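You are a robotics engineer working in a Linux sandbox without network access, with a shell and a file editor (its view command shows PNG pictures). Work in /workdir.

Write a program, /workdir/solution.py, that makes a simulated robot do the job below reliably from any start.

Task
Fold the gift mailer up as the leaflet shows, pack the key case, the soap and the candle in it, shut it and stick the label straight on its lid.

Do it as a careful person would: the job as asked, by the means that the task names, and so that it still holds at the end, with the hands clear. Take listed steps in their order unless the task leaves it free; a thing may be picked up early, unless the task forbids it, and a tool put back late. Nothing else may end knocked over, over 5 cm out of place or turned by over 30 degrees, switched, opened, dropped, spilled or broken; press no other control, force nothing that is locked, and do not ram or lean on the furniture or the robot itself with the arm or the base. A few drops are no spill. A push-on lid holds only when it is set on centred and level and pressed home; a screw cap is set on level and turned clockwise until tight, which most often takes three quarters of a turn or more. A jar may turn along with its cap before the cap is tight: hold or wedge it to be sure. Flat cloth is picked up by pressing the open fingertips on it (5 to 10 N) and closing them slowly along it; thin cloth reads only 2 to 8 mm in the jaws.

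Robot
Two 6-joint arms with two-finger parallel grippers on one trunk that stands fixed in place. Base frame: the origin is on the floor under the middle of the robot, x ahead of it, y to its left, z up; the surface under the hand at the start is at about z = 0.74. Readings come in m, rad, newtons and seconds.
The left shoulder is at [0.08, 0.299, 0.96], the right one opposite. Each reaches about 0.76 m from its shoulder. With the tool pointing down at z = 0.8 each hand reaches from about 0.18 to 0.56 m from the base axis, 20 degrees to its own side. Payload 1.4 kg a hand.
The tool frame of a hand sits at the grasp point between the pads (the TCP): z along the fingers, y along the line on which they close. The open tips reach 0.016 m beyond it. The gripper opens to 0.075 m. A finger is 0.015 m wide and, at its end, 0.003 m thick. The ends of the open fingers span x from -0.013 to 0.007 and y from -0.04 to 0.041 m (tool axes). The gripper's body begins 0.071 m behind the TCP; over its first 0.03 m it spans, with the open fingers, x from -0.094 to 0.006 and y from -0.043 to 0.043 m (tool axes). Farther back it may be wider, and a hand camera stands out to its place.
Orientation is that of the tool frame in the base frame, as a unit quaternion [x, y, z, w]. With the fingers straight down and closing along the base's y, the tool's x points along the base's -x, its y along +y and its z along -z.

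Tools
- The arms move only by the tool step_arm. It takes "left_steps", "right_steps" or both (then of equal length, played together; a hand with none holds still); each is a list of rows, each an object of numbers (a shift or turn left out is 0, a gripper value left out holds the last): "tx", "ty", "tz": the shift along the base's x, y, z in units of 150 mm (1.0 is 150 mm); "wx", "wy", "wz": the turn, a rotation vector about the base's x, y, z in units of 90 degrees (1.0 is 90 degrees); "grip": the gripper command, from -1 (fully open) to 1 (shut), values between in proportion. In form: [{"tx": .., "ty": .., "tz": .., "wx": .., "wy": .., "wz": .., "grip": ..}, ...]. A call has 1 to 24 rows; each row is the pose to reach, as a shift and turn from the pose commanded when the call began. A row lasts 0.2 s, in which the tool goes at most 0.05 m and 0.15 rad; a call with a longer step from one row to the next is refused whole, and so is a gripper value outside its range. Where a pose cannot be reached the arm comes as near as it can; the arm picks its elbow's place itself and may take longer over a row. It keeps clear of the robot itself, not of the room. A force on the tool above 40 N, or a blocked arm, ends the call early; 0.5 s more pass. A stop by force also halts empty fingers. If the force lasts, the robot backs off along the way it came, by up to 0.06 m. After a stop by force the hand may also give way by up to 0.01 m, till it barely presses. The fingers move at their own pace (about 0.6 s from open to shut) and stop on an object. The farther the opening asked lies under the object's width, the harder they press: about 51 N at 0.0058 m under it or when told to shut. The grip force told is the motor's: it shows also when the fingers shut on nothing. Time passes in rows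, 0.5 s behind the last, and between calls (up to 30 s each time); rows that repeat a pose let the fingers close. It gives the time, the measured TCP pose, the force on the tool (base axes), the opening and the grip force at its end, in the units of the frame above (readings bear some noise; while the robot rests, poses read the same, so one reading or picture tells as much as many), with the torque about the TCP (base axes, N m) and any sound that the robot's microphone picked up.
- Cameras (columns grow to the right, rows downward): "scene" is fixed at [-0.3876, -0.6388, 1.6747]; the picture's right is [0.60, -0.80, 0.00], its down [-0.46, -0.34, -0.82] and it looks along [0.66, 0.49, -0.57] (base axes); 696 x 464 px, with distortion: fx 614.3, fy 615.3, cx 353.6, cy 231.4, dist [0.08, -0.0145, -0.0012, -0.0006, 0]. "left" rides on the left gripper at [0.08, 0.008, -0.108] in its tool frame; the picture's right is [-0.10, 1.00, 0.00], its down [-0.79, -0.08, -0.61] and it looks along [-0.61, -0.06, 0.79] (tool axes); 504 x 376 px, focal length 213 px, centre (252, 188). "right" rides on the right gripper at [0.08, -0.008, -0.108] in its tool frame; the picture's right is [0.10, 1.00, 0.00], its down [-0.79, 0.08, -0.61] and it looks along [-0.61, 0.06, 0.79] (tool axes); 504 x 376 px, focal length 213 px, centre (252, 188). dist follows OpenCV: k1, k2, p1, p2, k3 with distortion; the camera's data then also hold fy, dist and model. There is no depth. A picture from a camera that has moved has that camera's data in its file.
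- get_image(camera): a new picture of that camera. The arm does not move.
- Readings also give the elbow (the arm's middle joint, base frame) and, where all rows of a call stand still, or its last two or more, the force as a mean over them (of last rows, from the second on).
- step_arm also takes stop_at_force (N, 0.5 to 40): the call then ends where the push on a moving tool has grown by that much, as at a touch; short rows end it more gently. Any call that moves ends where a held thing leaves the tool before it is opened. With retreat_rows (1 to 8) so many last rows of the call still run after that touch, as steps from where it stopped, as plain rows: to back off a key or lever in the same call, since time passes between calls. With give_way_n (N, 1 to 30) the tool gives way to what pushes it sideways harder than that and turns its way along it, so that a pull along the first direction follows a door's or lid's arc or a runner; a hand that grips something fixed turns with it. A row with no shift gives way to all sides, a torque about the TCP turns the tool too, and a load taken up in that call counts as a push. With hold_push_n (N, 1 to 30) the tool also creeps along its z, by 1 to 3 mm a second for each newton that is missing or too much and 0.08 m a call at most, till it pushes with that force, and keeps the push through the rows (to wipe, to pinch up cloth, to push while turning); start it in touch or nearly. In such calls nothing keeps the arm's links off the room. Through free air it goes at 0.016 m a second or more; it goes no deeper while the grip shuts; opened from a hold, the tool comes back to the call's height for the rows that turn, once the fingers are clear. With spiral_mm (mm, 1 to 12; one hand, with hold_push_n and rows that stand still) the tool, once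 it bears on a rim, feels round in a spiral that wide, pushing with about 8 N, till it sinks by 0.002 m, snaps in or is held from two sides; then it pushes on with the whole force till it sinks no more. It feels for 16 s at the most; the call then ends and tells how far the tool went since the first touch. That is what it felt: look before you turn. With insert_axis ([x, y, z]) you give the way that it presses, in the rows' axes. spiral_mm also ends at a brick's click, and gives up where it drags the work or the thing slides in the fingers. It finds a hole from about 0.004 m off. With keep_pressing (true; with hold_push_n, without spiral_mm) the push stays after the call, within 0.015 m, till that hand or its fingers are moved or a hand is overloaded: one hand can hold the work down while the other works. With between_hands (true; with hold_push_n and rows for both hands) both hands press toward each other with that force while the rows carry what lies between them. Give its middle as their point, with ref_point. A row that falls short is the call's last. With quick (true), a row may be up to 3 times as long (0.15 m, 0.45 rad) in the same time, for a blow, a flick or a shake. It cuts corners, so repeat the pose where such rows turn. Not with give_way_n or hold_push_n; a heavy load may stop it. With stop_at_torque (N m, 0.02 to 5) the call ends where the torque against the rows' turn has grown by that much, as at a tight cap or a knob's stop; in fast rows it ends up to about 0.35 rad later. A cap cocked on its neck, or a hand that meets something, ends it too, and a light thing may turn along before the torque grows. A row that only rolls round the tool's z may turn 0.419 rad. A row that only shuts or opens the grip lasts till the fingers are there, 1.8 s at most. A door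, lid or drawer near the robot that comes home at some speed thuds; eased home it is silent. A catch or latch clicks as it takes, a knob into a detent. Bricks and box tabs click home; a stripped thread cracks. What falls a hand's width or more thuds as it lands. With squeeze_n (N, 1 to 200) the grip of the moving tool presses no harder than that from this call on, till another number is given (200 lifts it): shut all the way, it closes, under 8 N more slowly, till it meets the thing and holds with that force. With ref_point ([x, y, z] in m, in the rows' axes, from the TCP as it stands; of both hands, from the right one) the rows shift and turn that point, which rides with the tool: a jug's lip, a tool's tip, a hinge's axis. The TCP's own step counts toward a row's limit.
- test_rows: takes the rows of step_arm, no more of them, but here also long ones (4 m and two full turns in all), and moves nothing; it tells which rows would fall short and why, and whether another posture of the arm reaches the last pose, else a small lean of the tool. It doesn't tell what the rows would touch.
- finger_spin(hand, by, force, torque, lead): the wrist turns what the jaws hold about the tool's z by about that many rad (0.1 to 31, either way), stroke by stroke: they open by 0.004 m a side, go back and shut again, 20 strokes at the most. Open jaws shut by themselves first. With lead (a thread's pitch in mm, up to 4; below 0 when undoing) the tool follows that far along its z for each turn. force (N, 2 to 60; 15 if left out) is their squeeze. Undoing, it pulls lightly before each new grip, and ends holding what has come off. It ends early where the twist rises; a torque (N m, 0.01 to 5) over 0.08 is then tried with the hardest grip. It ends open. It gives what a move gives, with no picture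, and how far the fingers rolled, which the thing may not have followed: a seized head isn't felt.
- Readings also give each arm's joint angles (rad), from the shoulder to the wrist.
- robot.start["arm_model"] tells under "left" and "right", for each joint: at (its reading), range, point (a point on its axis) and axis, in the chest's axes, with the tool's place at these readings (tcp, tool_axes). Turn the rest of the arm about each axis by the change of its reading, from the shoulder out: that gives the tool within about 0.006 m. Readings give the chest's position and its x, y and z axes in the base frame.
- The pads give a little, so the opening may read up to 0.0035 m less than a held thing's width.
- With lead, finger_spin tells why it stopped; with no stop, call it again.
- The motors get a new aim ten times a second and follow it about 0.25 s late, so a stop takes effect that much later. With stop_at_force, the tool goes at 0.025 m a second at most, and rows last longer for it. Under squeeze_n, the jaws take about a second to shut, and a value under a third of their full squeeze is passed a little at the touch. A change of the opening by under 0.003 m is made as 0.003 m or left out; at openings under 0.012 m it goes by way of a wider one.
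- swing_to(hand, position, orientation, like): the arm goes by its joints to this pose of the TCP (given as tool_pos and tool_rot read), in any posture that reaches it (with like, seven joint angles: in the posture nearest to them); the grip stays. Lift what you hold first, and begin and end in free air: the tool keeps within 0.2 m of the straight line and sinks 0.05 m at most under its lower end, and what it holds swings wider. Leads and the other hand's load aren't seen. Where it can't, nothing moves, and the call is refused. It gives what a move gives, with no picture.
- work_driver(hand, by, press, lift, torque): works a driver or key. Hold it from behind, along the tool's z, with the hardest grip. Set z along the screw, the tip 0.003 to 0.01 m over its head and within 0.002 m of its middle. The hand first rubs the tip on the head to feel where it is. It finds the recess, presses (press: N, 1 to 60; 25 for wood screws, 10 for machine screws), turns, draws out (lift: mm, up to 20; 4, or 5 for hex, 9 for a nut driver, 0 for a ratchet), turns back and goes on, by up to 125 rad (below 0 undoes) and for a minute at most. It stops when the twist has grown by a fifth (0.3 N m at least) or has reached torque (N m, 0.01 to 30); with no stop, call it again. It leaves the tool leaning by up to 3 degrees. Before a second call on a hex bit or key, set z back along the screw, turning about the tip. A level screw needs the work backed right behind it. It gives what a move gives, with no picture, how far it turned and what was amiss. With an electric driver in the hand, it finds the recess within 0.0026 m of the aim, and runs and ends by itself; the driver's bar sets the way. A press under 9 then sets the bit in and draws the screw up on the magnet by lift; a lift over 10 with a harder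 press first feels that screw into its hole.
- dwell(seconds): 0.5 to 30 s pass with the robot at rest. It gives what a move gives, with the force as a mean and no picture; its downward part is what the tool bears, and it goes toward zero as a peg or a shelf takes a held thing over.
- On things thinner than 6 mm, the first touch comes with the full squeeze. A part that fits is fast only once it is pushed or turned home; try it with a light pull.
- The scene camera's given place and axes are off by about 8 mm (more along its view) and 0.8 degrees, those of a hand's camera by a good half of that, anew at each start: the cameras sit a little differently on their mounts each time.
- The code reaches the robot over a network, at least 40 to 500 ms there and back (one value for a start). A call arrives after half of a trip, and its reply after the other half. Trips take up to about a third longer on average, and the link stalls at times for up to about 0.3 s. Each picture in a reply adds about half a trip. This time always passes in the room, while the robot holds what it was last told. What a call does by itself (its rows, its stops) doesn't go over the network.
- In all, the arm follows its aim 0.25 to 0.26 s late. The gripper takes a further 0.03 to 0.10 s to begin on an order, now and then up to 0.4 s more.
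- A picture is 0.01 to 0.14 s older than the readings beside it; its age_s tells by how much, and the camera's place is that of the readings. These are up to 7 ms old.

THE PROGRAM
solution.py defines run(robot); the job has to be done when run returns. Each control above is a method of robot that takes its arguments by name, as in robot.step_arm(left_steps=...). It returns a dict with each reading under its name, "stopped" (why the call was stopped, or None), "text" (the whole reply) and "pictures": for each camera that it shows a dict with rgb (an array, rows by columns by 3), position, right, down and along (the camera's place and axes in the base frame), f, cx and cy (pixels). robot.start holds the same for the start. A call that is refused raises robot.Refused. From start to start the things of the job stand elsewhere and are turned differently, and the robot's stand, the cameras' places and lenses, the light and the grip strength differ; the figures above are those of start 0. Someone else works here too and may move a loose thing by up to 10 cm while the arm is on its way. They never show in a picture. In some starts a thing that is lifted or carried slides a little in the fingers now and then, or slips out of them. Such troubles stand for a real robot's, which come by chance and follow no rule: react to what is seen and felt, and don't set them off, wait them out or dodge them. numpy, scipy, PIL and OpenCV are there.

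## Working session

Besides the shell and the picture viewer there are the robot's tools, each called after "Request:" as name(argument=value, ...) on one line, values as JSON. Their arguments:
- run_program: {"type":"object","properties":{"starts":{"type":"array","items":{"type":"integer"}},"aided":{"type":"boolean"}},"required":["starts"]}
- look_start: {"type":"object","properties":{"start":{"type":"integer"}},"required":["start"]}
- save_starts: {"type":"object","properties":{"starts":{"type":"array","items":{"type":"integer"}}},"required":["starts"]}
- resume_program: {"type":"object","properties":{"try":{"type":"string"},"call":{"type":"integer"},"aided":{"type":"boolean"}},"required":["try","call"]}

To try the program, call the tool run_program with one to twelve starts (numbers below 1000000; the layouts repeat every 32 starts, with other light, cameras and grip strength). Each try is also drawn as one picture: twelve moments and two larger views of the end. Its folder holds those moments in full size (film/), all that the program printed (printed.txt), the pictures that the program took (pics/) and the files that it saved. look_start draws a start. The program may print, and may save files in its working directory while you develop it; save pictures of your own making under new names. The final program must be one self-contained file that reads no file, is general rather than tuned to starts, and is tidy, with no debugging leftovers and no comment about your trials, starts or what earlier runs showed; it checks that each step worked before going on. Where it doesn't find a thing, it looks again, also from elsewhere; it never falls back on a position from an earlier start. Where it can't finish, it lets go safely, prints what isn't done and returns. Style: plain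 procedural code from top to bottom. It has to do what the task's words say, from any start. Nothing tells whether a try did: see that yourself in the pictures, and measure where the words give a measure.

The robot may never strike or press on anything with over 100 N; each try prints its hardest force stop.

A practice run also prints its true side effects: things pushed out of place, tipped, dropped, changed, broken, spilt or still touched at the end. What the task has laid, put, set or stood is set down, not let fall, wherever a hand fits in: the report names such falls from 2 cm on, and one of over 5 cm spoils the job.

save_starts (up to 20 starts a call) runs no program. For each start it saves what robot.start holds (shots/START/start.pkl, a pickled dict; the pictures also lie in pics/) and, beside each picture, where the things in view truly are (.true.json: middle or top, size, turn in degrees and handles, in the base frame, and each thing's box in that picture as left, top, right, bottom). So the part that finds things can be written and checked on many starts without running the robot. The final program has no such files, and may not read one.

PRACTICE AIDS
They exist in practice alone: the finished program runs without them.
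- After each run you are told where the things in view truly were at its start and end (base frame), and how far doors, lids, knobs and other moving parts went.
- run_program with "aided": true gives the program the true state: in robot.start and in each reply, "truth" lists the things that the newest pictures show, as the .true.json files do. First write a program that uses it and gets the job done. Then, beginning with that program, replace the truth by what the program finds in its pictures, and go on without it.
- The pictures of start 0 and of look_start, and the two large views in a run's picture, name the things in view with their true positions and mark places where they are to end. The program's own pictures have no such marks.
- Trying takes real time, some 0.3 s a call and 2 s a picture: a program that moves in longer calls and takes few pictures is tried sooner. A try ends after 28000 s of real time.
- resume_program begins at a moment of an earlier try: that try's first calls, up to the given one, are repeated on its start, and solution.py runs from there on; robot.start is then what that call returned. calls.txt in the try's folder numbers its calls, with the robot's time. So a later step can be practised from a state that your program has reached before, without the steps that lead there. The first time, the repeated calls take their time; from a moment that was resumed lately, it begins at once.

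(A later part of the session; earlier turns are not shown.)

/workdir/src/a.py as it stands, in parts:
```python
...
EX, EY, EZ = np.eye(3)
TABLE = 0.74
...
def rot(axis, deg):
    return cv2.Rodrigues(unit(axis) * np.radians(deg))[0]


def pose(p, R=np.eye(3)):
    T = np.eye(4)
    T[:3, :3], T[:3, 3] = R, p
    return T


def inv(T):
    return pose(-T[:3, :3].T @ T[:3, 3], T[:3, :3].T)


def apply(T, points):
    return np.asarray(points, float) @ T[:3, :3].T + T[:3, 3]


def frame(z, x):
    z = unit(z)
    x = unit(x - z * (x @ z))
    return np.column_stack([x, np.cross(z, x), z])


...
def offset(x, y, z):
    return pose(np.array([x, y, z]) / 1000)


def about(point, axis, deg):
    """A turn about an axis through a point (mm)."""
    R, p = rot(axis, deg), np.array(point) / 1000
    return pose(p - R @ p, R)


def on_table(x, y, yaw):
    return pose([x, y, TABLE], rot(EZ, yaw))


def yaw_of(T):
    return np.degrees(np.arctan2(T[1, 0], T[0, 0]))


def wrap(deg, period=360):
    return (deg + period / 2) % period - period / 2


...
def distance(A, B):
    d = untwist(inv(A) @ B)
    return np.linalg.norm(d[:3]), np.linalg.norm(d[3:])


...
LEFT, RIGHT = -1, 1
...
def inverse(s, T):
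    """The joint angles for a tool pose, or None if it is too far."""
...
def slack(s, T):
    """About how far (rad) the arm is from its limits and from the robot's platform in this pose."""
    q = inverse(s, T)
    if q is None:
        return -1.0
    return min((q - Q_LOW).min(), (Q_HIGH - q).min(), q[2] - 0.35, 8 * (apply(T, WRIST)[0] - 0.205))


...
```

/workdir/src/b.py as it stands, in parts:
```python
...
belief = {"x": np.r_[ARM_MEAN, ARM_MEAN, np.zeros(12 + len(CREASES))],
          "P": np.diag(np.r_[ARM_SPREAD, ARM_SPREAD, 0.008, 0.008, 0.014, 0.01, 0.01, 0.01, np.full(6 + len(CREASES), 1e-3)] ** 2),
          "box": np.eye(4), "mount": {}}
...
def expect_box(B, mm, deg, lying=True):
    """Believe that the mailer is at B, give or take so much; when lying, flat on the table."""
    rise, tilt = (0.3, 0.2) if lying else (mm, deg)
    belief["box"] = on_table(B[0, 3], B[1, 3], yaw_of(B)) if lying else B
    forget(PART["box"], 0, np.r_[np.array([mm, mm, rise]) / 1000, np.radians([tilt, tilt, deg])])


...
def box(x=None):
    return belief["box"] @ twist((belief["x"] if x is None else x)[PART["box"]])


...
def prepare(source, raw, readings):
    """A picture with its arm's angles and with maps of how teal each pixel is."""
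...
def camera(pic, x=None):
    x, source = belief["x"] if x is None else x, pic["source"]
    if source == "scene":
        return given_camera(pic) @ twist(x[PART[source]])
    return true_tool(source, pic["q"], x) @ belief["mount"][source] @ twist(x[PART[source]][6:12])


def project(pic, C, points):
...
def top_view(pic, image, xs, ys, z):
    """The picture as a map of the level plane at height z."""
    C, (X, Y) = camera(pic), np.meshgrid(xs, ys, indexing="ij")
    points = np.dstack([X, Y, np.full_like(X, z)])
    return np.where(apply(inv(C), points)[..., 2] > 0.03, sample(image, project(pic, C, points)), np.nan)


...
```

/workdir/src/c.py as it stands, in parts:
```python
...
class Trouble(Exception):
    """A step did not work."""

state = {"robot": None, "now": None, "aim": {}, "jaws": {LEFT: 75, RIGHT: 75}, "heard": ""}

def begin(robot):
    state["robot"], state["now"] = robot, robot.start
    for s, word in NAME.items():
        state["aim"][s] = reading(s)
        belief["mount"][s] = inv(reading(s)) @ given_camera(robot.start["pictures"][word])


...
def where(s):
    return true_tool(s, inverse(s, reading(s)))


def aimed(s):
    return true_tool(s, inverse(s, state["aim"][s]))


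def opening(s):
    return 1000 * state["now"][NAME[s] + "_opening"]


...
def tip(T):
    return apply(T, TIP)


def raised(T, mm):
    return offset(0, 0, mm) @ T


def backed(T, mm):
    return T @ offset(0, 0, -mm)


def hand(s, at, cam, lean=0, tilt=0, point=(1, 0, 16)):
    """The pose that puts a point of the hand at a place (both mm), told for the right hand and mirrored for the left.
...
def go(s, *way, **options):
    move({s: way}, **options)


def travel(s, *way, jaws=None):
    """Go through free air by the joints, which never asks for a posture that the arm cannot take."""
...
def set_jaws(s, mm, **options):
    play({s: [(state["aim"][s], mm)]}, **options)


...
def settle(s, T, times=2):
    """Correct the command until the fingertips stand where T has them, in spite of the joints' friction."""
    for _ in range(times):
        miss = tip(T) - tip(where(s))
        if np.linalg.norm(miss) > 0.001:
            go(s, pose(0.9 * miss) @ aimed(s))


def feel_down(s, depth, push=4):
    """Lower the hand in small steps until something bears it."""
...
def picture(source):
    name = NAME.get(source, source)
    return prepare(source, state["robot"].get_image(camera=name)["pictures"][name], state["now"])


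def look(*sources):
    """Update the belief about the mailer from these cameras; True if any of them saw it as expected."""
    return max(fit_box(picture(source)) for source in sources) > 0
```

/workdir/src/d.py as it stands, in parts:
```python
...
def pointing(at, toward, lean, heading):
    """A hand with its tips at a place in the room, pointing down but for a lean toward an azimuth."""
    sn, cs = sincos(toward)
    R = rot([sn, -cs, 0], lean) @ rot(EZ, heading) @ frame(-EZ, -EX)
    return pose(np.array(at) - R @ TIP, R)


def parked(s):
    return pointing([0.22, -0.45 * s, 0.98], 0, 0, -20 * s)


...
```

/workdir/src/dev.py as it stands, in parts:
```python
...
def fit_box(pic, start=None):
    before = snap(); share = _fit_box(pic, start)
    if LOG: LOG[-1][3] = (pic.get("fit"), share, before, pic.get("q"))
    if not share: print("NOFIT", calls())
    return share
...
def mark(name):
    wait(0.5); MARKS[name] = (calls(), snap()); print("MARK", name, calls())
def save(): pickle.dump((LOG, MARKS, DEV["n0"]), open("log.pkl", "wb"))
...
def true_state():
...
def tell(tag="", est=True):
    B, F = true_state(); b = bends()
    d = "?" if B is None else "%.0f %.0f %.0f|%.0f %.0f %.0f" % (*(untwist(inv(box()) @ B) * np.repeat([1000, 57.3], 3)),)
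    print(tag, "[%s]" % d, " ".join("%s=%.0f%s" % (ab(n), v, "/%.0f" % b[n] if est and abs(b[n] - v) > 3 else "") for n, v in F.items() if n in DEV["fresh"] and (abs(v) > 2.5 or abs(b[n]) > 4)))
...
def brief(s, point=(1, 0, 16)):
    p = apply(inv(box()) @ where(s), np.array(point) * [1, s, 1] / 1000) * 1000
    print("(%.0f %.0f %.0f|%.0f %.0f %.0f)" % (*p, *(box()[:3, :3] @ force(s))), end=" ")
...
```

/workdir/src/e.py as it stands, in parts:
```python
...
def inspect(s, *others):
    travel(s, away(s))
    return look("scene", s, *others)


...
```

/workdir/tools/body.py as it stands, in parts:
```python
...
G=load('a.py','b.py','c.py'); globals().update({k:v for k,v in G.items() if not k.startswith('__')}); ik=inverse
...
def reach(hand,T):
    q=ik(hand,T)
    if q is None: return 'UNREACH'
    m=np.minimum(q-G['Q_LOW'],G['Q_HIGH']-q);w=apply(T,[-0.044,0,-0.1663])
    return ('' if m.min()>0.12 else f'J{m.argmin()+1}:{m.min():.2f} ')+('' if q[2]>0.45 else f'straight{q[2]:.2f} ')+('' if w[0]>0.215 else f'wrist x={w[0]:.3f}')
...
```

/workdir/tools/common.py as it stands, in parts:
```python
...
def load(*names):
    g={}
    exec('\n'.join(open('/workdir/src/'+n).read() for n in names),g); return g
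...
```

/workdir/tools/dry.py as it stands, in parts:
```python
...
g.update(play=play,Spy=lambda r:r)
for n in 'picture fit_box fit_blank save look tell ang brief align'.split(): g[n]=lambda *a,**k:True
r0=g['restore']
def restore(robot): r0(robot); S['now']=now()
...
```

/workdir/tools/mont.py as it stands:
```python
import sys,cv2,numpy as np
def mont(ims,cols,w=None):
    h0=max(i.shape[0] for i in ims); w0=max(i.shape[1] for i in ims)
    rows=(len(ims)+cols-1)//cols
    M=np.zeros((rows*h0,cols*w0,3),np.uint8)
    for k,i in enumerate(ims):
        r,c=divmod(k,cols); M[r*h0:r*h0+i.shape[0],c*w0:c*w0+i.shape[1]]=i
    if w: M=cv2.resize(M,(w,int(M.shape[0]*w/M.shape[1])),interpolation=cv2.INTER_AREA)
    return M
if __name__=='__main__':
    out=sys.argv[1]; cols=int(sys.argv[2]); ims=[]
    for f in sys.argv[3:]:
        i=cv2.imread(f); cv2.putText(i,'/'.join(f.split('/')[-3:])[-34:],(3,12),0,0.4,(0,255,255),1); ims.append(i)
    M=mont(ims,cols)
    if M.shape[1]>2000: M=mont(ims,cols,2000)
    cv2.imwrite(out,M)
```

View /workdir/tmp/m.png

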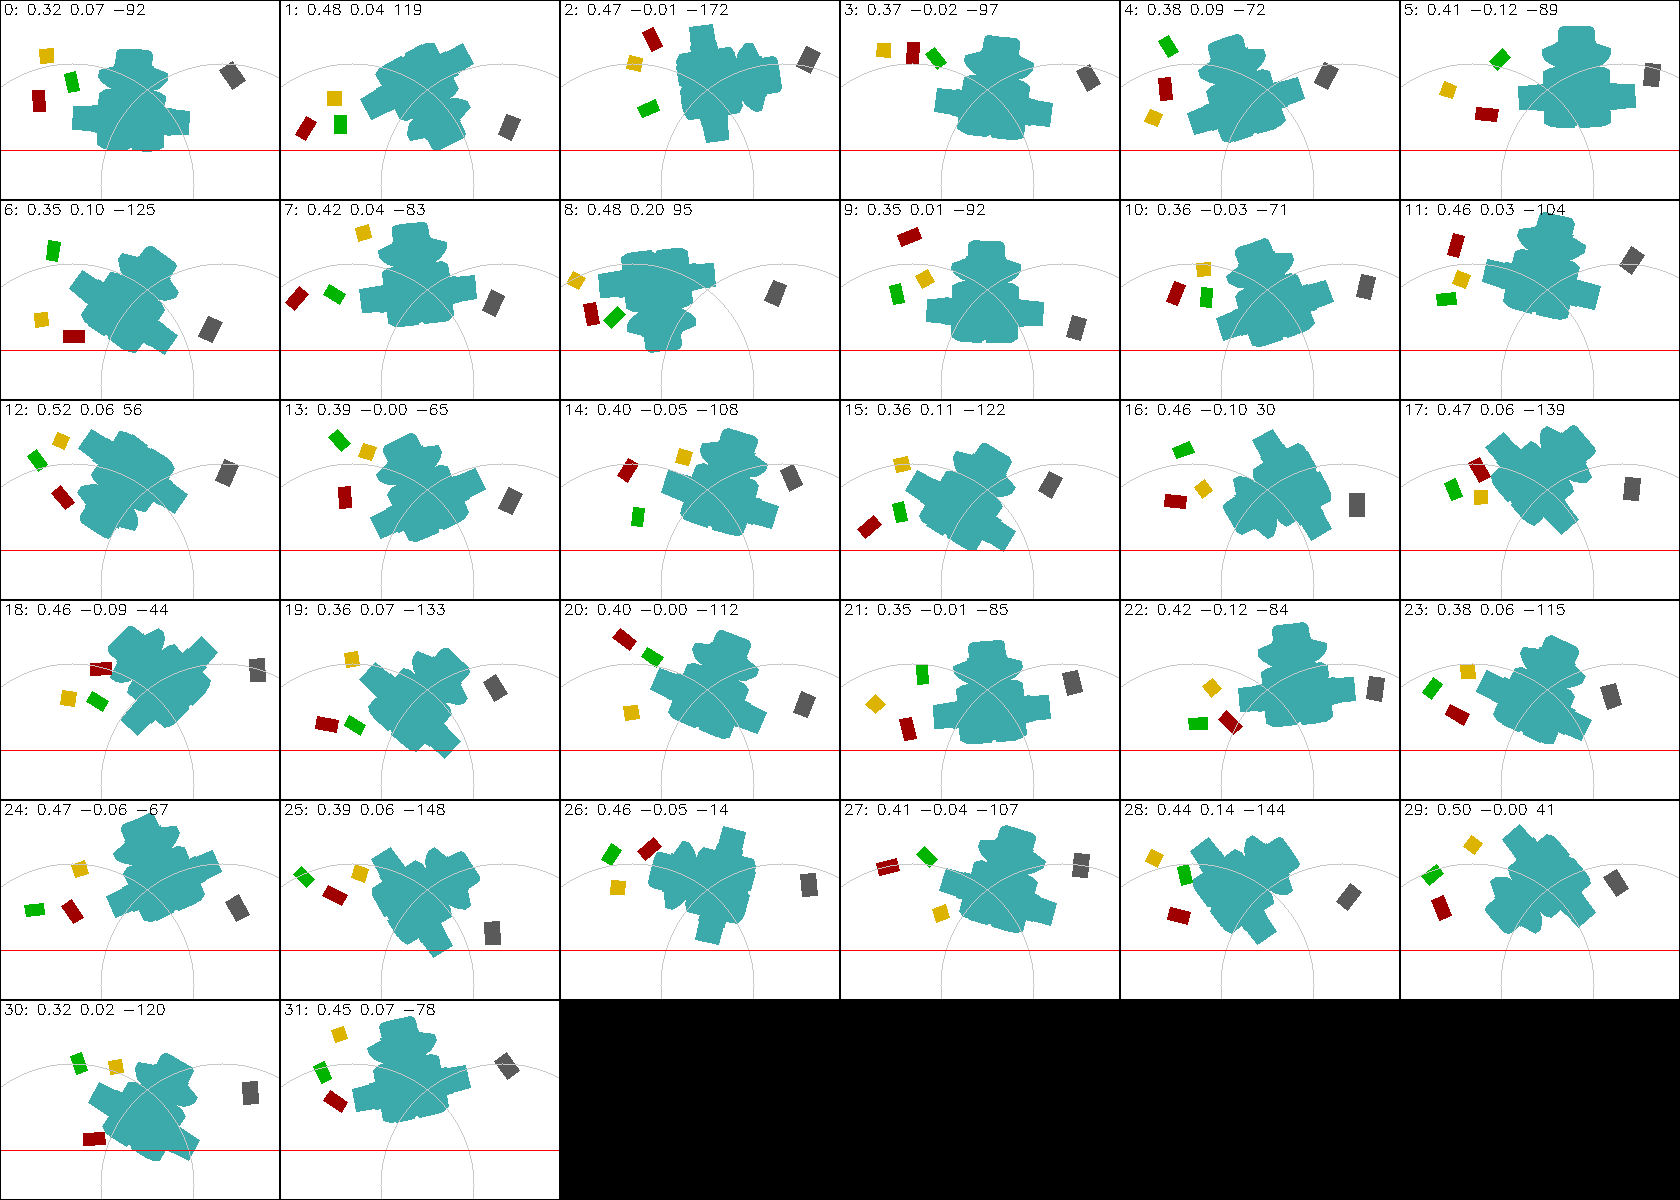

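```bash
cd /workdir && cat > tmp/g1.py <<'E'
import sys; sys.path.insert(0,'/workdir/tools')
from body import *
import itertools
TH={}
for s in range(32):
    th={}
    for f in glob.glob(f'/workdir/shots/{s}/pics/*.true.json'):
        for t in json.load(open(f))['things']: th[t['name']]=t
    TH[s]=th
    for n in('key case','soap','candle'):
        if n not in th: print(s,n,'unseen');continue
        t=th[n];G=on_table(*t['centre'][:2],t['yaw']);best=None
        for flip,lean,tilt,psi,dx in itertools.product((0,180) if n!='candle' else range(0,360,20),(15,25,35,42),(0,-5,5,-10,10),(0,-10,10,-20,20,-30,30) if n!='candle' else (0,),(0,15) if n!='candle' else (0,)):
            cost=abs(lean-15)*.2+abs(tilt)*3+abs(psi)*1.5+dx*.5
            if best and cost>=best[0]: continue
            T=G@about((0,0,0),EZ,flip)@hand(1,(dx,0,4),psi,lean,tilt)
            if min(slack(LEFT,T),slack(LEFT,raised(T,40)))>0.15: best=(cost,lean,tilt,psi,dx)
        d=np.array(t['centre'][:2])-[.06,.3]
        if best is None or best[0]>0: print(s,n,t['centre'][:2],'r %.2f rel %.0f'%(np.hypot(*d),wrap(t['yaw']-np.degrees(np.arctan2(d[1],d[0])),180)),best and best[1:])
pickle.dump(TH,open('/workdir/tmp/TH.pkl','wb'))
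E
python3 tmp/g1.py
```

```text
2 key case [0.645, 0.223] r 0.59 rel 32 (35, 0, 0, 0)
3 candle [0.601, 0.417] r 0.55 rel 76 (25, 0, 0, 0)
4 soap [0.615, 0.397] r 0.56 rel 22 (25, 0, 0, 0)
7 candle [0.671, 0.258] r 0.61 rel 20 (35, 0, 0, 0)
9 key case [0.653, 0.314] r 0.59 rel -69 (42, 0, 10, 15)
11 key case [0.62, 0.368] r 0.56 rel -23 (25, 0, 0, 0)
12 candle [0.638, 0.348] r 0.58 rel 64 (25, 0, 0, 0)
13 soap [0.641, 0.354] r 0.58 rel 37 (35, 0, 0, 0)
14 candle [0.573, 0.096] r 0.55 rel 7 (25, 0, 0, 0)
16 soap [0.601, 0.339] r 0.54 rel -73 (25, 0, 0, 0)
20 key case [0.644, 0.333] r 0.58 rel 48 (35, 0, 0, 0)
26 key case [0.605, 0.233] r 0.55 rel -41 (25, 0, 0, 0)
29 candle [0.621, 0.299] r 0.56 rel 53 (25, 0, 0, 0)
31 candle [0.664, 0.354] r 0.61 rel 12 (35, 0, 0, 0)
```

```bash
cd /workdir && cat > tmp/g2.py <<'E'
import sys; sys.path.insert(0,'/workdir/tools')
from common import *
rows=[];ims=[]
for s in range(32):
    im=cv2.imread(f'shots/{s}/pics/000_left.png');T={t['name']:t for t in json.load(open(f'shots/{s}/pics/000_left.true.json'))['things']}
    b,g,r=np.log(cv2.GaussianBlur(im.astype('f4'),(0,0),.6)+4).transpose(2,0,1)
    A,Bb=r-g,g-b;w=(r-b>0.2)&(A>0.03)&(A<0.5);w[200:]=0
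    a0,b0,l0=np.median(A[w]),np.median(Bb[w]),np.median(g[w]);o=[a0,b0,np.exp(l0)]
    for n in('key case','soap','candle'):
        if n not in T: o+=[np.nan]*3;continue
        x0,y0,x1,y1=T[n]['box'];sl=np.s_[max(y0,0):y1,max(x0,0):x1];a,bb,l=A[sl]-a0,Bb[sl]-b0,g[sl]-l0
        if n=='key case': k=a>np.percentile(a,70);o+=[np.median(a[k]),np.median(bb[k]),np.median(l[k])]
        if n=='soap': k=a<np.percentile(a,12);o+=[np.median(a[k]),np.median(bb[k]),np.median(l[k])];k=l>np.percentile(l,85);o2=[np.median(a[k]),np.median(bb[k]),np.median(l[k])]
        if n=='candle': k=bb>np.percentile(bb,85);o+=[np.median(a[k]),np.median(bb[k]),np.median(l[k])];k=l>np.percentile(l,75);o3=[np.median(a[k]),np.median(bb[k]),np.median(l[k])]
        if s%3==0:
            cx,cy=(x0+x1)//2,(y0+y1)//2;c=cv2.getRectSubPix(im,(64,64),(cx,cy));ims.append(cv2.resize(c,None,fx=2,fy=2,interpolation=cv2.INTER_CUBIC))
    rows.append(o+o2+o3+[A[w].std(),Bb[w].std()])
rows=np.array(rows);print('table a b g | red | green | gold | cream | wax | sd')
for p in(3,15,50,85,97): print(np.nanpercentile(rows,p,0))
cv2.imwrite('tmp/m.png',mont(ims,11))
E
python3 tmp/g2.py
```

```text
Traceback (most recent call last):
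  File "/workdir/tmp/g2.py", line 11, in <module>
    x0,y0,x1,y1=T[n]['box'];sl=np.s_[max(y0,0):y1,max(x0,0):x1];a,bb,l=A[sl]-a0,Bb[sl]-b0,g[sl]-l0
                ~~~~^^^^^^^
KeyError: 'box'
```

View /workdir/tmp/m.png

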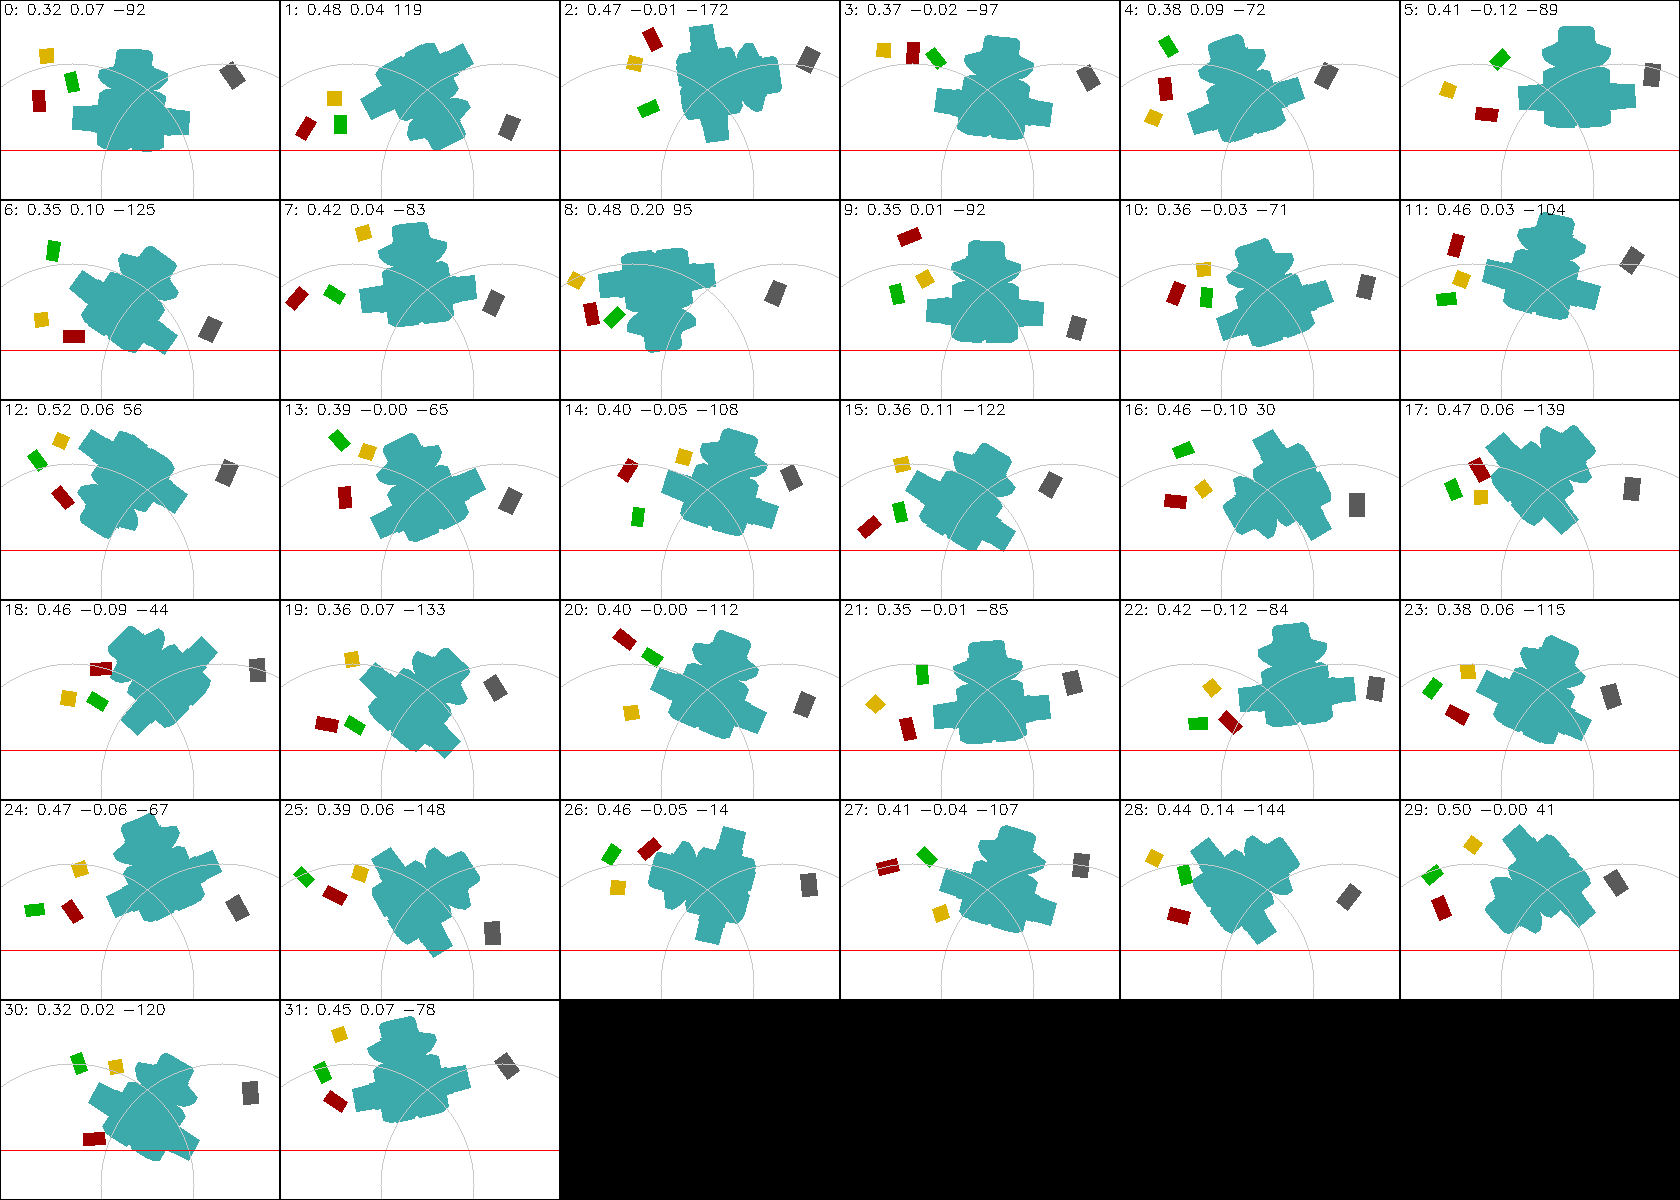

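```bash
cd /workdir && sed -i "s/if n not in T: o+=/if 'box' not in T.get(n,{}): o+=/" tmp/g2.py && python3 tmp/g2.py
```

```text
table a b g | red | green | gold | cream | wax | sd
[ 0.16  0.19 86.49  0.63 -0.36 -1.5  -0.41  0.11 -0.48  0.03  0.24 -1.05 -0.15 -0.12  0.16 -0.12 -0.13 -0.26  0.03  0.05]
[ 0.17  0.21 94.61  0.67 -0.35 -1.27 -0.39  0.19 -0.31  0.12  0.35 -0.78 -0.12 -0.11  0.22 -0.1  -0.12  0.13  0.04  0.05]
[  0.2    0.24 119.62   0.75  -0.33  -1.07  -0.36   0.25  -0.19   0.18   0.65  -0.6   -0.09  -0.1    0.35  -0.08  -0.1    0.4    0.05   0.06]
[  0.22   0.28 130.77   0.82  -0.27  -0.9   -0.32   0.28  -0.01   0.22   0.86  -0.38  -0.08  -0.08   0.56  -0.03  -0.04   0.49   0.06   0.07]
[  0.26   0.29 142.83   0.86  -0.24  -0.81  -0.3    0.35   0.07   0.26   1.01  -0.09  -0.07  -0.05   0.59   0.03   0.04   0.67   0.06   0.08]
```

```bash
cd /workdir && cat > tmp/g3.py <<'E'
import sys; sys.path.insert(0,'/workdir/tools')
from common import *
g=load('a.py','b.py','c.py','d.py','dev.py');globals().update({k:v for k,v in g.items() if not k.startswith('__')})
ims=[]
for s in range(6):
    L,M,n0=pickle.load(open(f'runs/050_start{s}/log.pkl','rb'));st,b,d=M['survey'][1];belief.update(b)
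    TH=pickle.load(open('tmp/TH.pkl','rb'))[s]
    pics=[]
    for e in L:
        if 'left_joint angles' in e[1]: now=e[1]
        if e[0]=='get_image' and e[2]=='left': pics.append(prepare(LEFT,e[1]['pictures']['left'],now))
    for n in('key case','soap','candle'):
        c=apply(d['D'],TH[n]['centre']);best=None
        for p in pics[-2:]:
            uv=project(p,camera(p),c[None])[0]
            if 30<uv[1]<175 or best is None: best=p
        xs=np.arange(-.06,.06,.00075)
        im=np.dstack([top_view(best,best['rgb'][...,k].astype('f4'),c[0]-xs,c[1]-xs,.757) for k in(2,1,0)])
        im=cv2.convertScaleAbs(np.nan_to_num(im),alpha=1.2);cv2.drawMarker(im,(80,80),(255,0,0),0,8);ims.append(im)
cv2.imwrite('tmp/m.png',mont(ims,9))
E
python3 tmp/g3.py
```

```text
(no output)
```

View /workdir/tmp/m.png

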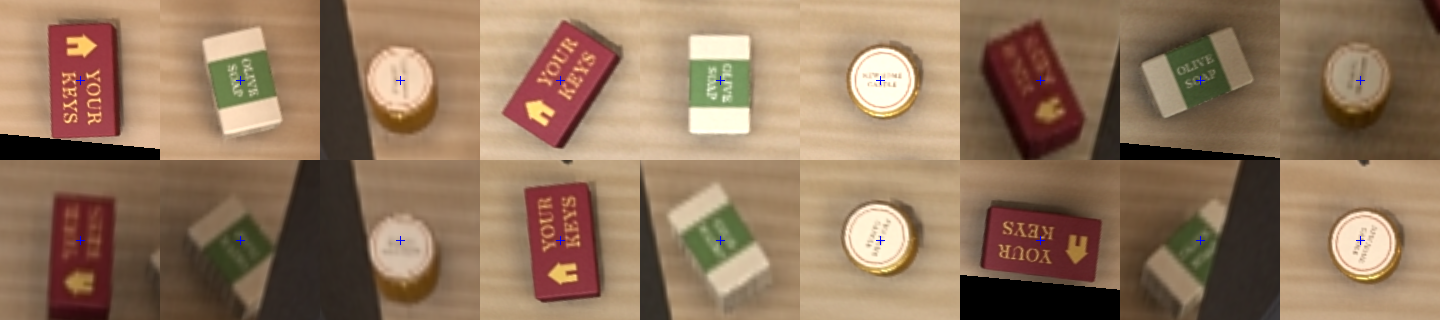

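```bash
cd /workdir && cat > src/g.py <<'E'


# ---------------------------------------------------------------- the gifts

GIFT_HEIGHT = 17
# Each gift's half length and half width (mm), the colour of its sides, and the patches on its top.
# A colour is the logarithm of red over green, of green over blue and half that of green, less those of the table.
GIFTS = {"key case": (42.5, 24, (0.75, -0.3, -0.6), [(42.5, 24, (0.65, -0.22, -0.42))]),
         "soap": (37.5, 23, (-0.08, 0, -0.1), [(37.5, 23, (-0.09, -0.1, 0.17)), (18, 23, (-0.33, 0.22, -0.07))]),
         "candle": (27, 27, (0.18, 0.6, -0.3), [(27, 27, (0.1, 0.35, -0.1)), (24, 24, (-0.07, -0.09, 0.2))])}


def colour_map(pic, xs, ys, z):
    """A map of the colours at height z against the table round them, in which the mailer and the robot are left out."""
    r, g, b = np.log(cv2.GaussianBlur(pic["rgb"].astype(np.float32), (0, 0), 0.6) + 4).transpose(2, 0, 1)
    colours = np.dstack([r - g, g - b, g / 2])
    wood = np.median(colours[(r - b > 0.25) & (r - g > 0.05) & (r - g < 0.4)], 0)
    f = np.dstack([top_view(pic, c, xs, ys, z) for c in (colours - wood).transpose(2, 0, 1)]).astype(np.float32)
    plain = (abs(f[..., :2]) < 0.07).all(2).astype(np.float32)
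    light = cv2.blur(np.nan_to_num(f[..., 2]) * plain, (41, 41)) / (cv2.blur(plain, (41, 41)) + 0.02)
    f[..., 2] = np.clip(f[..., 2] - light, -0.6, 0.25)
    return np.where((f[..., 0] + f[..., 1] > -0.33)[..., None], np.clip(f, -0.6, 0.8), 0)


def gift_template(name, yaw, side):
    """The looks of a gift in a map of 2 mm cells, where its foot shows shifted by side (mm), and the cells that count."""
    length, width, side_colour, patches = GIFTS[name]
    xy = np.dstack(np.mgrid[-70:71:2, -70:71:2])

    def cover(a, b, shift=0):
        u, v = np.abs((xy - shift) @ rot(EZ, yaw)[:2, :2]).transpose(2, 0, 1)
        return np.clip(0.5 + (a - np.hypot(u, v) if length == width else np.minimum(a - u, b - v)) / 2.5, 0, 1)
    shape = np.max([cover(length, width, t * side) for t in (0, 0.33, 0.67, 1)], 0)
    image = shape[..., None] * side_colour
    for a, b, colour in patches:
        image += cover(a, b)[..., None] * (colour - image)
    return image.astype(np.float32), cv2.dilate(shape, np.ones((7, 7))).astype(np.float32)


def see_gift(pic, name, centre, span, floor=0):
    """The pose of a gift that lies within span of centre, floor mm above the table, or None."""
    z, eye, yaws = TABLE + (floor + GIFT_HEIGHT) / 1000, camera(pic)[:3, 3], np.arange(0, 180, 12)
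    for span in (span, 0.012):
        steps = 0.002 * np.arange(-35 - int(span / 0.002), 36 + int(span / 0.002))
        f, scores = colour_map(pic, centre[0] + steps, centre[1] + steps, z), []
        for yaw in yaws[:1] if name == "candle" else yaws:
            image, counts = gift_template(name, yaw, (eye[:2] - centre) * GIFT_HEIGHT / (eye[2] - z))
            gain = 2 * cv2.matchTemplate(f, image, cv2.TM_CCORR) - cv2.matchTemplate((f * f).sum(2), counts, cv2.TM_CCORR)
            scores.append(gain / (image * image).sum())
        k, i, j = np.unravel_index(np.argmax(scores), np.shape(scores))
        centre, yaw, yaws = centre + steps[[i + 35, j + 35]], yaws[k], yaws[k] + np.arange(-10, 11, 2)
    pic["score"] = np.max(scores)  #D
    return raised(on_table(*centre, yaw), floor) if np.max(scores) > 0.45 else None
E
cat > tmp/g4.py <<'E'
import sys,time; sys.path.insert(0,'/workdir/tools')
from common import *
g=load('a.py','b.py','c.py','d.py','g.py','dev.py');globals().update({k:v for k,v in g.items() if not k.startswith('__')})
TH=pickle.load(open('tmp/TH.pkl','rb'));b0=copy.deepcopy(belief)
def rep(p,s,D,c0=(.45,.33),span=.24):
    o=''
    for n in GIFTS:
        G=see_gift(p,n,np.array(c0),span);c=apply(D,TH[s][n]['centre'])
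        o+=' | %.2f '%p['score']+('-'*12 if G is None else '%4.0f%4.0f%4.0f'%(*(1000*(G[:2,3]-c[:2])),0 if n=='candle' else wrap(yaw_of(G)-TH[s][n]['yaw']-yaw_of(D),180)))
    return o
for s in range(6):
    L,M,n0=pickle.load(open(f'runs/050_start{s}/log.pkl','rb'));st,b,d=M['survey'][1];belief.update(b);pics=[]
    for e in L:
        if 'left_joint angles' in e[1]: now=e[1]
        if e[0]=='get_image' and e[2] in('left','scene'): pics.append(prepare(LEFT if e[2]=='left' else 'scene',e[1]['pictures'][e[2]],now))
    t=time.time();print(s,rep(pics[-2],s,d['D']),'   ',rep(pics[-1],s,d['D']),'   ',rep(pics[0],s,d['D']),'%.1f'%((time.time()-t)/9))
for s in range(6,32):
    S=pickle.load(open(f'shots/{s}/start.pkl','rb'));belief.update(copy.deepcopy(b0));begin(type('R',(),{'start':S}))
    print(s,rep(prepare(LEFT,S['pictures']['left'],S),s,np.eye(4)))
E
python3 tmp/g4.py
```

```text
0  | 0.78    2   2  -0 | 0.62   -1   1   1 | 0.69    2   1   0      | 0.79    2  -0  -0 | 0.87    1  -1   1 | 0.04 ------------      | 0.85    2   2  -2 | 0.74    1  -1  -1 | 0.82    2   3   0 0.3
1  | 0.80   -0   3   1 | 0.86   -3  -0   0 | 0.67    1   2   0      | 0.19 ------------ | 0.09 ------------ | 0.60    1  -2   0      | 0.80    2   5  -5 | 0.78    1  -2   0 | 0.07 ------------ 0.3
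2  | 0.78    5   3  -3 | 0.85    3   3  -1 | 0.72    4   3   0      | 0.58    9  15 -33 | 0.65    5   1  -1 | 0.11 ------------      | 0.84    9   3  -1 | 0.83    7   1   1 | 0.78    8   1   0 0.3
3  | 0.79   -2  -2  -1 | 0.27 ------------ | 0.62   -4  -1   0      | 0.76   -0  -2   1 | 0.09 ------------ | 0.09 ------------      | 0.84   -0  -2  -1 | 0.86   -2   2   0 | 0.80   -0  -1   0 0.3
4  | 0.64    4   1  -2 | 0.85    1   3  -1 | 0.66    5   3   0      | 0.78    4   1   0 | 0.41 ------------ | 0.15 ------------      | 0.82    2   1   0 | 0.68    1  -1  -1 | 0.78    1   3   0 0.3
5  | 0.78   -3  -3   1 | 0.17 ------------ | 0.26 ------------      | 0.77   -3  -5  -1 | 0.12 ------------ | 0.67   -1  -3   0      | 0.06 ------------ | 0.81   -1  -1   0 | 0.62   -1   1   0 0.3
6  | 0.75   -1   7  -2 | 0.69    4 -11  -2 | 0.61    5   4   0
7  | 0.76    4 -17  -2 | 0.86   -3 -15  -1 | 0.73   -5 -24   0
8  | 0.77   -5  19   6 | 0.84   -2  18   5 | 0.44 ------------
9  | 0.48   19 -16  82 | 0.84    1   1  -1 | 0.74   -1   0   0
10  | 0.48   -6 -24  -2 | 0.84  -12 -22  -2 | 0.37 ------------
11  | 0.79    4 -10  -2 | 0.23 ------------ | 0.16 ------------
12  | 0.79   13   4   3 | 0.30 ------------ | 0.15 ------------
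13  | 0.78   -5  24  -3 | 0.18 ------------ | 0.28 ------------
14  | 0.34 ------------ | 0.84  -16 -10   0 | 0.80  -27 -14   0
15  | 0.81  -16  -2   6 | 0.86   -5   3   6 | 0.80    2  22   0
16  | 0.81    7  -1   1 | 0.10 ------------ | 0.67   12   2   0
17  | 0.75   10  -2   0 | 0.53   -1   8   6 | 0.51    5  -2   0
18  | 0.80   11  16   1 | 0.86    3  12   1 | 0.64    6  18   0
19  | 0.77    5   6   1 | 0.81    5   4   1 | 0.70    2   9   0
20  | 0.52   16   9 -11 | 0.86   11   9   3 | 0.42 ------------
21  | 0.67   30   4  -2 | 0.82   25  -4  -2 | 0.68   30   2   0
22  | 0.77   11   3  -1 | 0.86   11   1  -2 | 0.05 ------------
23  | 0.79  -15   5   3 | 0.87  -21   6   1 | 0.55  -15  10   0
24  | 0.79   17   2   0 | 0.83   12   3   0 | 0.66   23   2   0
25  | 0.79   -4 -10  -7 | 0.10 ------------ | 0.11 ------------
26  | 0.71   11  -9   6 | 0.70   -9 -18   5 | 0.64   -1 -20   0
27  | 0.24 ------------ | 0.76  -17 -21   0 | 0.72  -10 -26   0
28  | 0.84   21   6   2 | 0.75   30  10   1 | 0.05 ------------
29  | 0.72  -16   4   0 | 0.64  -30  -7  -1 | 0.68  -37   1   0
30  | 0.55   15  -1  -5 | 0.71   -1  16  -4 | 0.21 ------------
31  | 0.79  -10 -25  -2 | 0.21 ------------ | 0.15 ------------
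```

```bash
cd /workdir && cat >> src/g.py <<'E'


def find_gift(name):
    """Look for a gift on the left half of the table, from more and more places."""
    for view in (None, (0.42, 0.33, 0), (0.53, 0.33, 20), (0.31, 0.33, 0), (0.42, 0.5, 0), (0.52, 0.47, 20)):
        if view:
            travel(LEFT, pointing((*view[:2], 1.0), 0, view[2], 0), jaws=75)
        for source in (LEFT, "scene")[:1 if view else 2]:
            state["gifts"][name] = see_gift(picture(source), name, np.array([0.46, 0.3]), 0.28)
            if state["gifts"][name] is not None:
                return
    raise Trouble(f"the {name} is not to be seen")


def gift_grip(name):
    """The most upright grip across a gift that the left arm can reach."""
    G, options = state["gifts"][name], []
    others = [T[:3, 3] for other, T in state["gifts"].items() if other != name and T is not None]
    for turn in range(0, 360, 15 if name == "candle" else 180):
        for lean, skew, shift in ((15, 0, 0), (25, 0, 0), (35, 0, 0), (42, 0, 0), (42, 12, 10), (42, -12, 10), (42, 25, 15), (42, -25, 15)):
            T = G @ about((0, 0, 0), EZ, turn) @ hand(RIGHT, (shift * (name != "candle"), 0, 5), skew, lean)
            if min(slack(LEFT, T), slack(LEFT, raised(T, 70))) > 0.15:
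                room = min([0.07] + [np.linalg.norm(p - finger) for p in others for finger in apply(T, [(0, y, 0.016) for y in (-0.04, 0.04)])])
                options.append((lean + abs(skew) + 5 * abs(inverse(LEFT, T)[5]) - 1000 * room, T, lean, shift * (name != "candle")))
    if not options:
        raise Trouble(f"the {name} is out of reach")
    _, T, lean, shift = min(options, key=lambda option: option[0])
    return T, hand(RIGHT, (shift, 0, 5), 0, lean)


def holds_gift(name):
    return -6 < opening(LEFT) - 2 * GIFTS[name][1] < 6


def pick_gift(name):
    """Take a gift off the table.  Gives the hand's pose in the gift's frame."""
    for _ in range(6):
        if state["gifts"].get(name) is None:
            find_gift(name)
        above = raised(gift_grip(name)[0], 70)
        travel(LEFT, raised(above, 30) if slack(LEFT, raised(above, 30)) > 0.1 else above, above, jaws=75)
        state["gifts"][name] = see_gift(picture(LEFT), name, state["gifts"][name][:2, 3], 0.12)
        if state["gifts"][name] is None:
            continue
        T, grip = gift_grip(name)
        far, wide = distance(raised(T, 70), above)
        if far > 0.025 or wide > 0.6:
            continue
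        go(LEFT, raised(T, 40), raised(T, 4), step=20)
        settle(LEFT, T)
        set_jaws(LEFT, 0, squeeze_n=30)
        print(name, "grip", opening(LEFT)); gt(name)  #D
        if holds_gift(name):
            go(LEFT, raised(T, 20), raised(T, 70), step=15)
            if holds_gift(name):
                return grip
        set_jaws(LEFT, 75)
        go(LEFT, raised(T, 70))
    raise Trouble(f"the {name} could not be picked up")


def set_gift_down(name, T):
    """Lower the gift until it bears on something, and let go.  False if it was lost on the way."""
    held = holds_gift(name)
    if held:
        go(LEFT, raised(T, 5), step=12)
        settle(LEFT, raised(T, 4))
        feel_down(LEFT, 12)
        gt(name); brief(LEFT)  #D
        held = holds_gift(name)
        set_jaws(LEFT, 2 * GIFTS[name][1] + 8, squeeze_n=200)
        go(LEFT, raised(T, 30), raised(T, 100), step=15)
        gt(name); print()  #D
    return held


def pack(name, floor):
    """Lay a gift in the middle of the mailer, on what lies there already up to the height floor (mm)."""
    for _ in range(4):
        grip = pick_gift(name)

        def at(x, z):
            return box() @ offset(x, 0, z) @ about((0, 0, 0), EZ, 180) @ pose([-tip(grip)[0], 0, 0]) @ grip
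        travel(LEFT, at(-250, 110))
        go(LEFT, at(-60, 110))
        look(LEFT)
        tell("over")  #D
        go(LEFT, at(0, 110))
        settle(LEFT, at(0, 100))
        set_gift_down(name, at(0, floor))
        go(LEFT, (at(-30, 130), 50))
        pic = picture(LEFT)
        expect_box(box(), 3, 2)
        fit_box(pic)
        inside_now = see_gift(pic, name, box()[:2, 3], 0.05, floor)
        print("packed", name, pic["score"], inside_now is not None and 1000 * (inv(box()) @ inside_now)[:2, 3]); tell()  #D
        go(LEFT, at(-250, 130))
        state["gifts"][name] = None
        if inside_now is not None:
            return
    raise Trouble(f"the {name} is not in the mailer")


def let_go(s):
    set_jaws(s, 30)
    go(s, backed(aimed(s), 90))
    expect_box(box(), 4, 3)


def pack_gifts():
    for level, name in enumerate(GIFTS):
        pack(name, 3 + level * GIFT_HEIGHT)
E
sed -i 's/"heard": ""}/"heard": "", "gifts": {}}/' src/c.py
cat >> src/dev.py <<'E'
def gt(name):
    k = {k["name"]: k for k in DEV.get("truth", [])}.get(name)
    if k is None: print("{?}", end=" "); return
    c = apply(DEV["D"], k["centre"]); B = true_state()[0]; t = c - tip(where(LEFT))
    print("{tip %.0f %.0f %.0f z%.0f tilt %s" % (*(1000 * t), 1000 * (c[2] - TABLE), k.get("tilt")), "" if B is None or np.linalg.norm(c - B[:3, 3]) > .1 else "box %.0f %.0f %.0f" % (*(1000 * apply(inv(B), c)[:2]), wrap(k["yaw"] - yaw_of(B), 180)), end="} ")
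E
cat > src/p.py <<'E'
def run(robot):
  try:
    restore(robot)
    let_go(LEFT); travel(RIGHT, parked(RIGHT)); inspect(LEFT); tell("free")
    pack_gifts(); mark("packed")
  finally: save()
E
cat tools/b.sh; tools/b.sh; sed -i "s/for n in 'picture fit_box/g['see_gift']=lambda pic,name,c,span,floor=0:g['on_table'](*{'key case':(.653,.314,112),'soap':(.425,.365,13),'candle':(.485,.252,0)}[name])\ng['holds_gift']=lambda n:True\nfor n in 'gt picture fit_box/; s/g\[n\]=lambda \*a,\*\*k:True/g[n]=lambda *a,**k:{'score':1}/" tools/dry.py; sed -i "s/^r0=g\['restore'\]/g['look']=g['fit_box']=g['fit_blank']=lambda *a:True\nr0=g['restore']/" tools/dry.py; python3 tools/dry.py
```

```text
#!/bin/bash
# build solution.py for development: parts + dev + saved + probe
cd /workdir/src; cat a.py b.py c.py d.py $(ls e.py f.py g.py 2>/dev/null) dev.py saved.py ${1:-p.py} > ../solution.py; cd ..; python3 -m py_compile solution.py && echo built
built
dry done
```

Request:
resume_program(try="048_start9", call=197, aided=true)

```text
start 9: the program crashed; ended at 460 s after 74 calls; force stops 0; side effects: none; picture: runs/051_start9/film.png
truly, at the start (base frame, m): gift mailer middle [0.353, 0.012, 0.741], turned -91.0 degrees; key case middle [0.653, 0.314, 0.748], turned 112.0 degrees; gift mailer inside top [0.357, 0.012, 0.743], turned -91.0 degrees; soap middle [0.425, 0.365, 0.748], turned 13.0 degrees; candle middle [0.485, 0.252, 0.749], turned -59.0 degrees; label middle [0.29, -0.354, 0.815], turned -105.0 degrees; label feeder middle [0.327, -0.364, 0.777], turned -105.0 degrees; gift mailer left inner wall middle [0.359, 0.21, 0.741], turned to -0.0 degrees (shut 90.0, open 0.0); gift mailer left wall top middle [0.358, 0.173, 0.741], turned to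 -0.0 degrees (shut 90.0, open 0.0); gift mailer left outer wall middle [0.357, 0.135, 0.741], turned to -0.0 degrees (shut 90.0, open 0.0); gift mailer left front ear middle [0.272, 0.122, 0.741], turned to -0.0 degrees (shut 90.0, open 0.0); gift mailer left back ear middle [0.441, 0.118, 0.741], turned to 0.0 degrees (shut 90.0, open 0.0); gift mailer front wall middle [0.268, 0.014, 0.741], turned to 0.0 degrees (shut 90.0, open 0.0); gift mailer left lid wing middle [0.526, 0.11, 0.741], turned to 0.0 degrees (shut 90.0, open 0.0); gift mailer back wall middle [0.44, 0.01, 0.741], turned to -0.0 degrees (shut 90.0, open 0.0); gift mailer right inner wall middle [0.348, -0.186, 0.741], turned to -0.0 degrees (shut 90.0, open 0.0)
truly, at the end (base frame, m): gift mailer middle [0.312, 0.053, 0.741], turned -111.0 degrees; key case middle [0.332, 0.035, 0.751], turned 69.0 degrees; gift mailer inside top [0.315, 0.051, 0.743], turned -111.0 degrees; soap middle [0.338, 0.048, 0.768], turned -111.0 degrees; candle middle [0.485, 0.252, 0.749], turned -59.0 degrees; label middle [0.29, -0.354, 0.815], turned -105.0 degrees; label feeder middle [0.327, -0.364, 0.777], turned -105.0 degrees; gift mailer left lid wing middle [0.384, 0.135, 0.858], turned to -2.1 degrees (shut 90.0, open 0.0); gift mailer left wall top middle [0.342, 0.132, 0.811], turned to 82.3 degrees (shut 90.0, open 0.0); gift mailer tuck flap middle [0.32, 0.049, 0.933], turned to 8.3 degrees (shut 90.0, open 0.0); gift mailer left outer wall middle [0.343, 0.135, 0.776], turned to 89.6 degrees (shut 90.0, open 0.0); gift mailer left inner wall middle [0.341, 0.129, 0.778], turned to 97.0 degrees (shut 90.0, open 0.0); gift mailer lid middle [0.346, 0.039, 0.858], turned to 18.0 degrees (shut 90.0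, open 0.0); gift mailer front wall middle [0.264, 0.071, 0.776], turned to 90.6 degrees (shut 90.0, open 0.0); gift mailer back wall middle [0.36, 0.034, 0.776], turned to 89.5 degrees (shut 90.0, open 0.0); gift mailer right wall top middle [0.281, -0.027, 0.81], turned to 92.0 degrees (shut 90.0, open 0.0)
truly, parts that move: gift mailer left inner wall turns from 90 (shut) to 0 (open) degrees: -0 at the start, -0 to 97 on the way, 97 at the end; gift mailer left wall top turns from 90 (shut) to 0 (open) degrees: -0 at the start, -0 to 84.4 on the way, 82.3 at the end; gift mailer left outer wall turns from 90 (shut) to 0 (open) degrees: -0 at the start, -0 to 89.7 on the way, 89.6 at the end; gift mailer left front ear turns from 90 (shut) to 0 (open) degrees: -0 at the start, -0 to 89.5 on the way, 89.5 at the end; gift mailer left back ear turns from 90 (shut) to 0 (open) degrees: 0 at the start, 0 to 89.5 on the way, 89.5 at the end; gift mailer front wall turns from 90 (shut) to 0 (open) degrees: 0 at the start, 0 to 91.1 on the way, 90.6 at the end; gift mailer left lid wing turns from 90 (shut) to 0 (open) degrees: 0 at the start, -10.9 to 1.2 on the way, -2.1 at the end; gift mailer back wall turns from 90 (shut) to 0 (open) degrees: -0 at the start, -0 to 89.5 on the way, 89.5 at the end
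free [-0 -5 0|1 -0 0] li=95/92 lo=90/86 lt=84/78 fr=89 ba=89 lbe=90 li=-2
key case grip 48.800000000000004
{tip -2 -3 4 z9 tilt 0 } NOFIT 214
over [-0 -5 0|1 -0 0] li=95/92 lo=90/86 lt=84/78 rt=94/90 fr=89 ba=89 lbe=90 li=-2
{tip -4 -3 6 z12 tilt 0 box 4 0 -3} (2 0 6|2 1 7) {tip -6 -3 3 z107 tilt 3 box 4 1 -4} 
NOFIT 226
packed key case 0.6468271 [8.3 3.2]
 [-16 -21 0|0 0 -0] li=96/92 lt=83/78 rt=93 fr=89 ba=89/92 lbe=90 li=-5
soap grip 45.5
{tip -7 -1 3 z8 tilt 0 } over [-3 -11 -0|1 0 0] li=96/92 lo=90/86 lt=83/75 rt=93 fr=89 ba=89 lbe=90 li=-4
{tip -6 4 3 z28 tilt 0 box -1 -1 3} (-1 -2 25|0 0 6) {tip -6 5 -95 z28 tilt 0 box -1 -1 3} 
packed soap 0.23969176 False
 [-2 -9 -0|0 0 -0] li=96/92 lo=90 lt=83/73 rt=93 fr=89 ba=89 lbe=90 li=-4
Traceback (most recent call last):
  File "solution.py", line 1305, in run
    pack_gifts(); mark("packed")
    ~~~~~~~~~~^^
  File "solution.py", line 1234, in pack_gifts
    pack(name, 3 + level * GIFT_HEIGHT)
    ~~~~^^^^^^^^^^^^^^^^^^^^^^^^^^^^^^^
  File "solution.py", line 1202, in pack
    grip = pick_gift(name)
  File "solution.py", line 1161, in pick_gift
    find_gift(name)
    ~~~~~~~~~^^^^^^
  File "solution.py", line 1129, in find_gift
    travel(LEFT, pointing((*view[:2], 1.0), 0, view[2], 0), jaws=75)
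    ~~~~~~^^^^^^^^^^^^^^^^^^^^^^^^^^^^^^^^^^^^^^^^^^^^^^^^^^^^^^^^^^
  File "solution.py", line 620, in travel
    goal = inverse(s, command_for(s, T))
                      ~~~~~~~~~~~^^^^^^
  File "solution.py", line 564, in command_for
    raise Trouble(f"the {NAME[s]} hand cannot reach {np.round(tip(T), 2)}")
<run_path>.Trouble: the left hand cannot reach [0.4 0.5 1. ]
```

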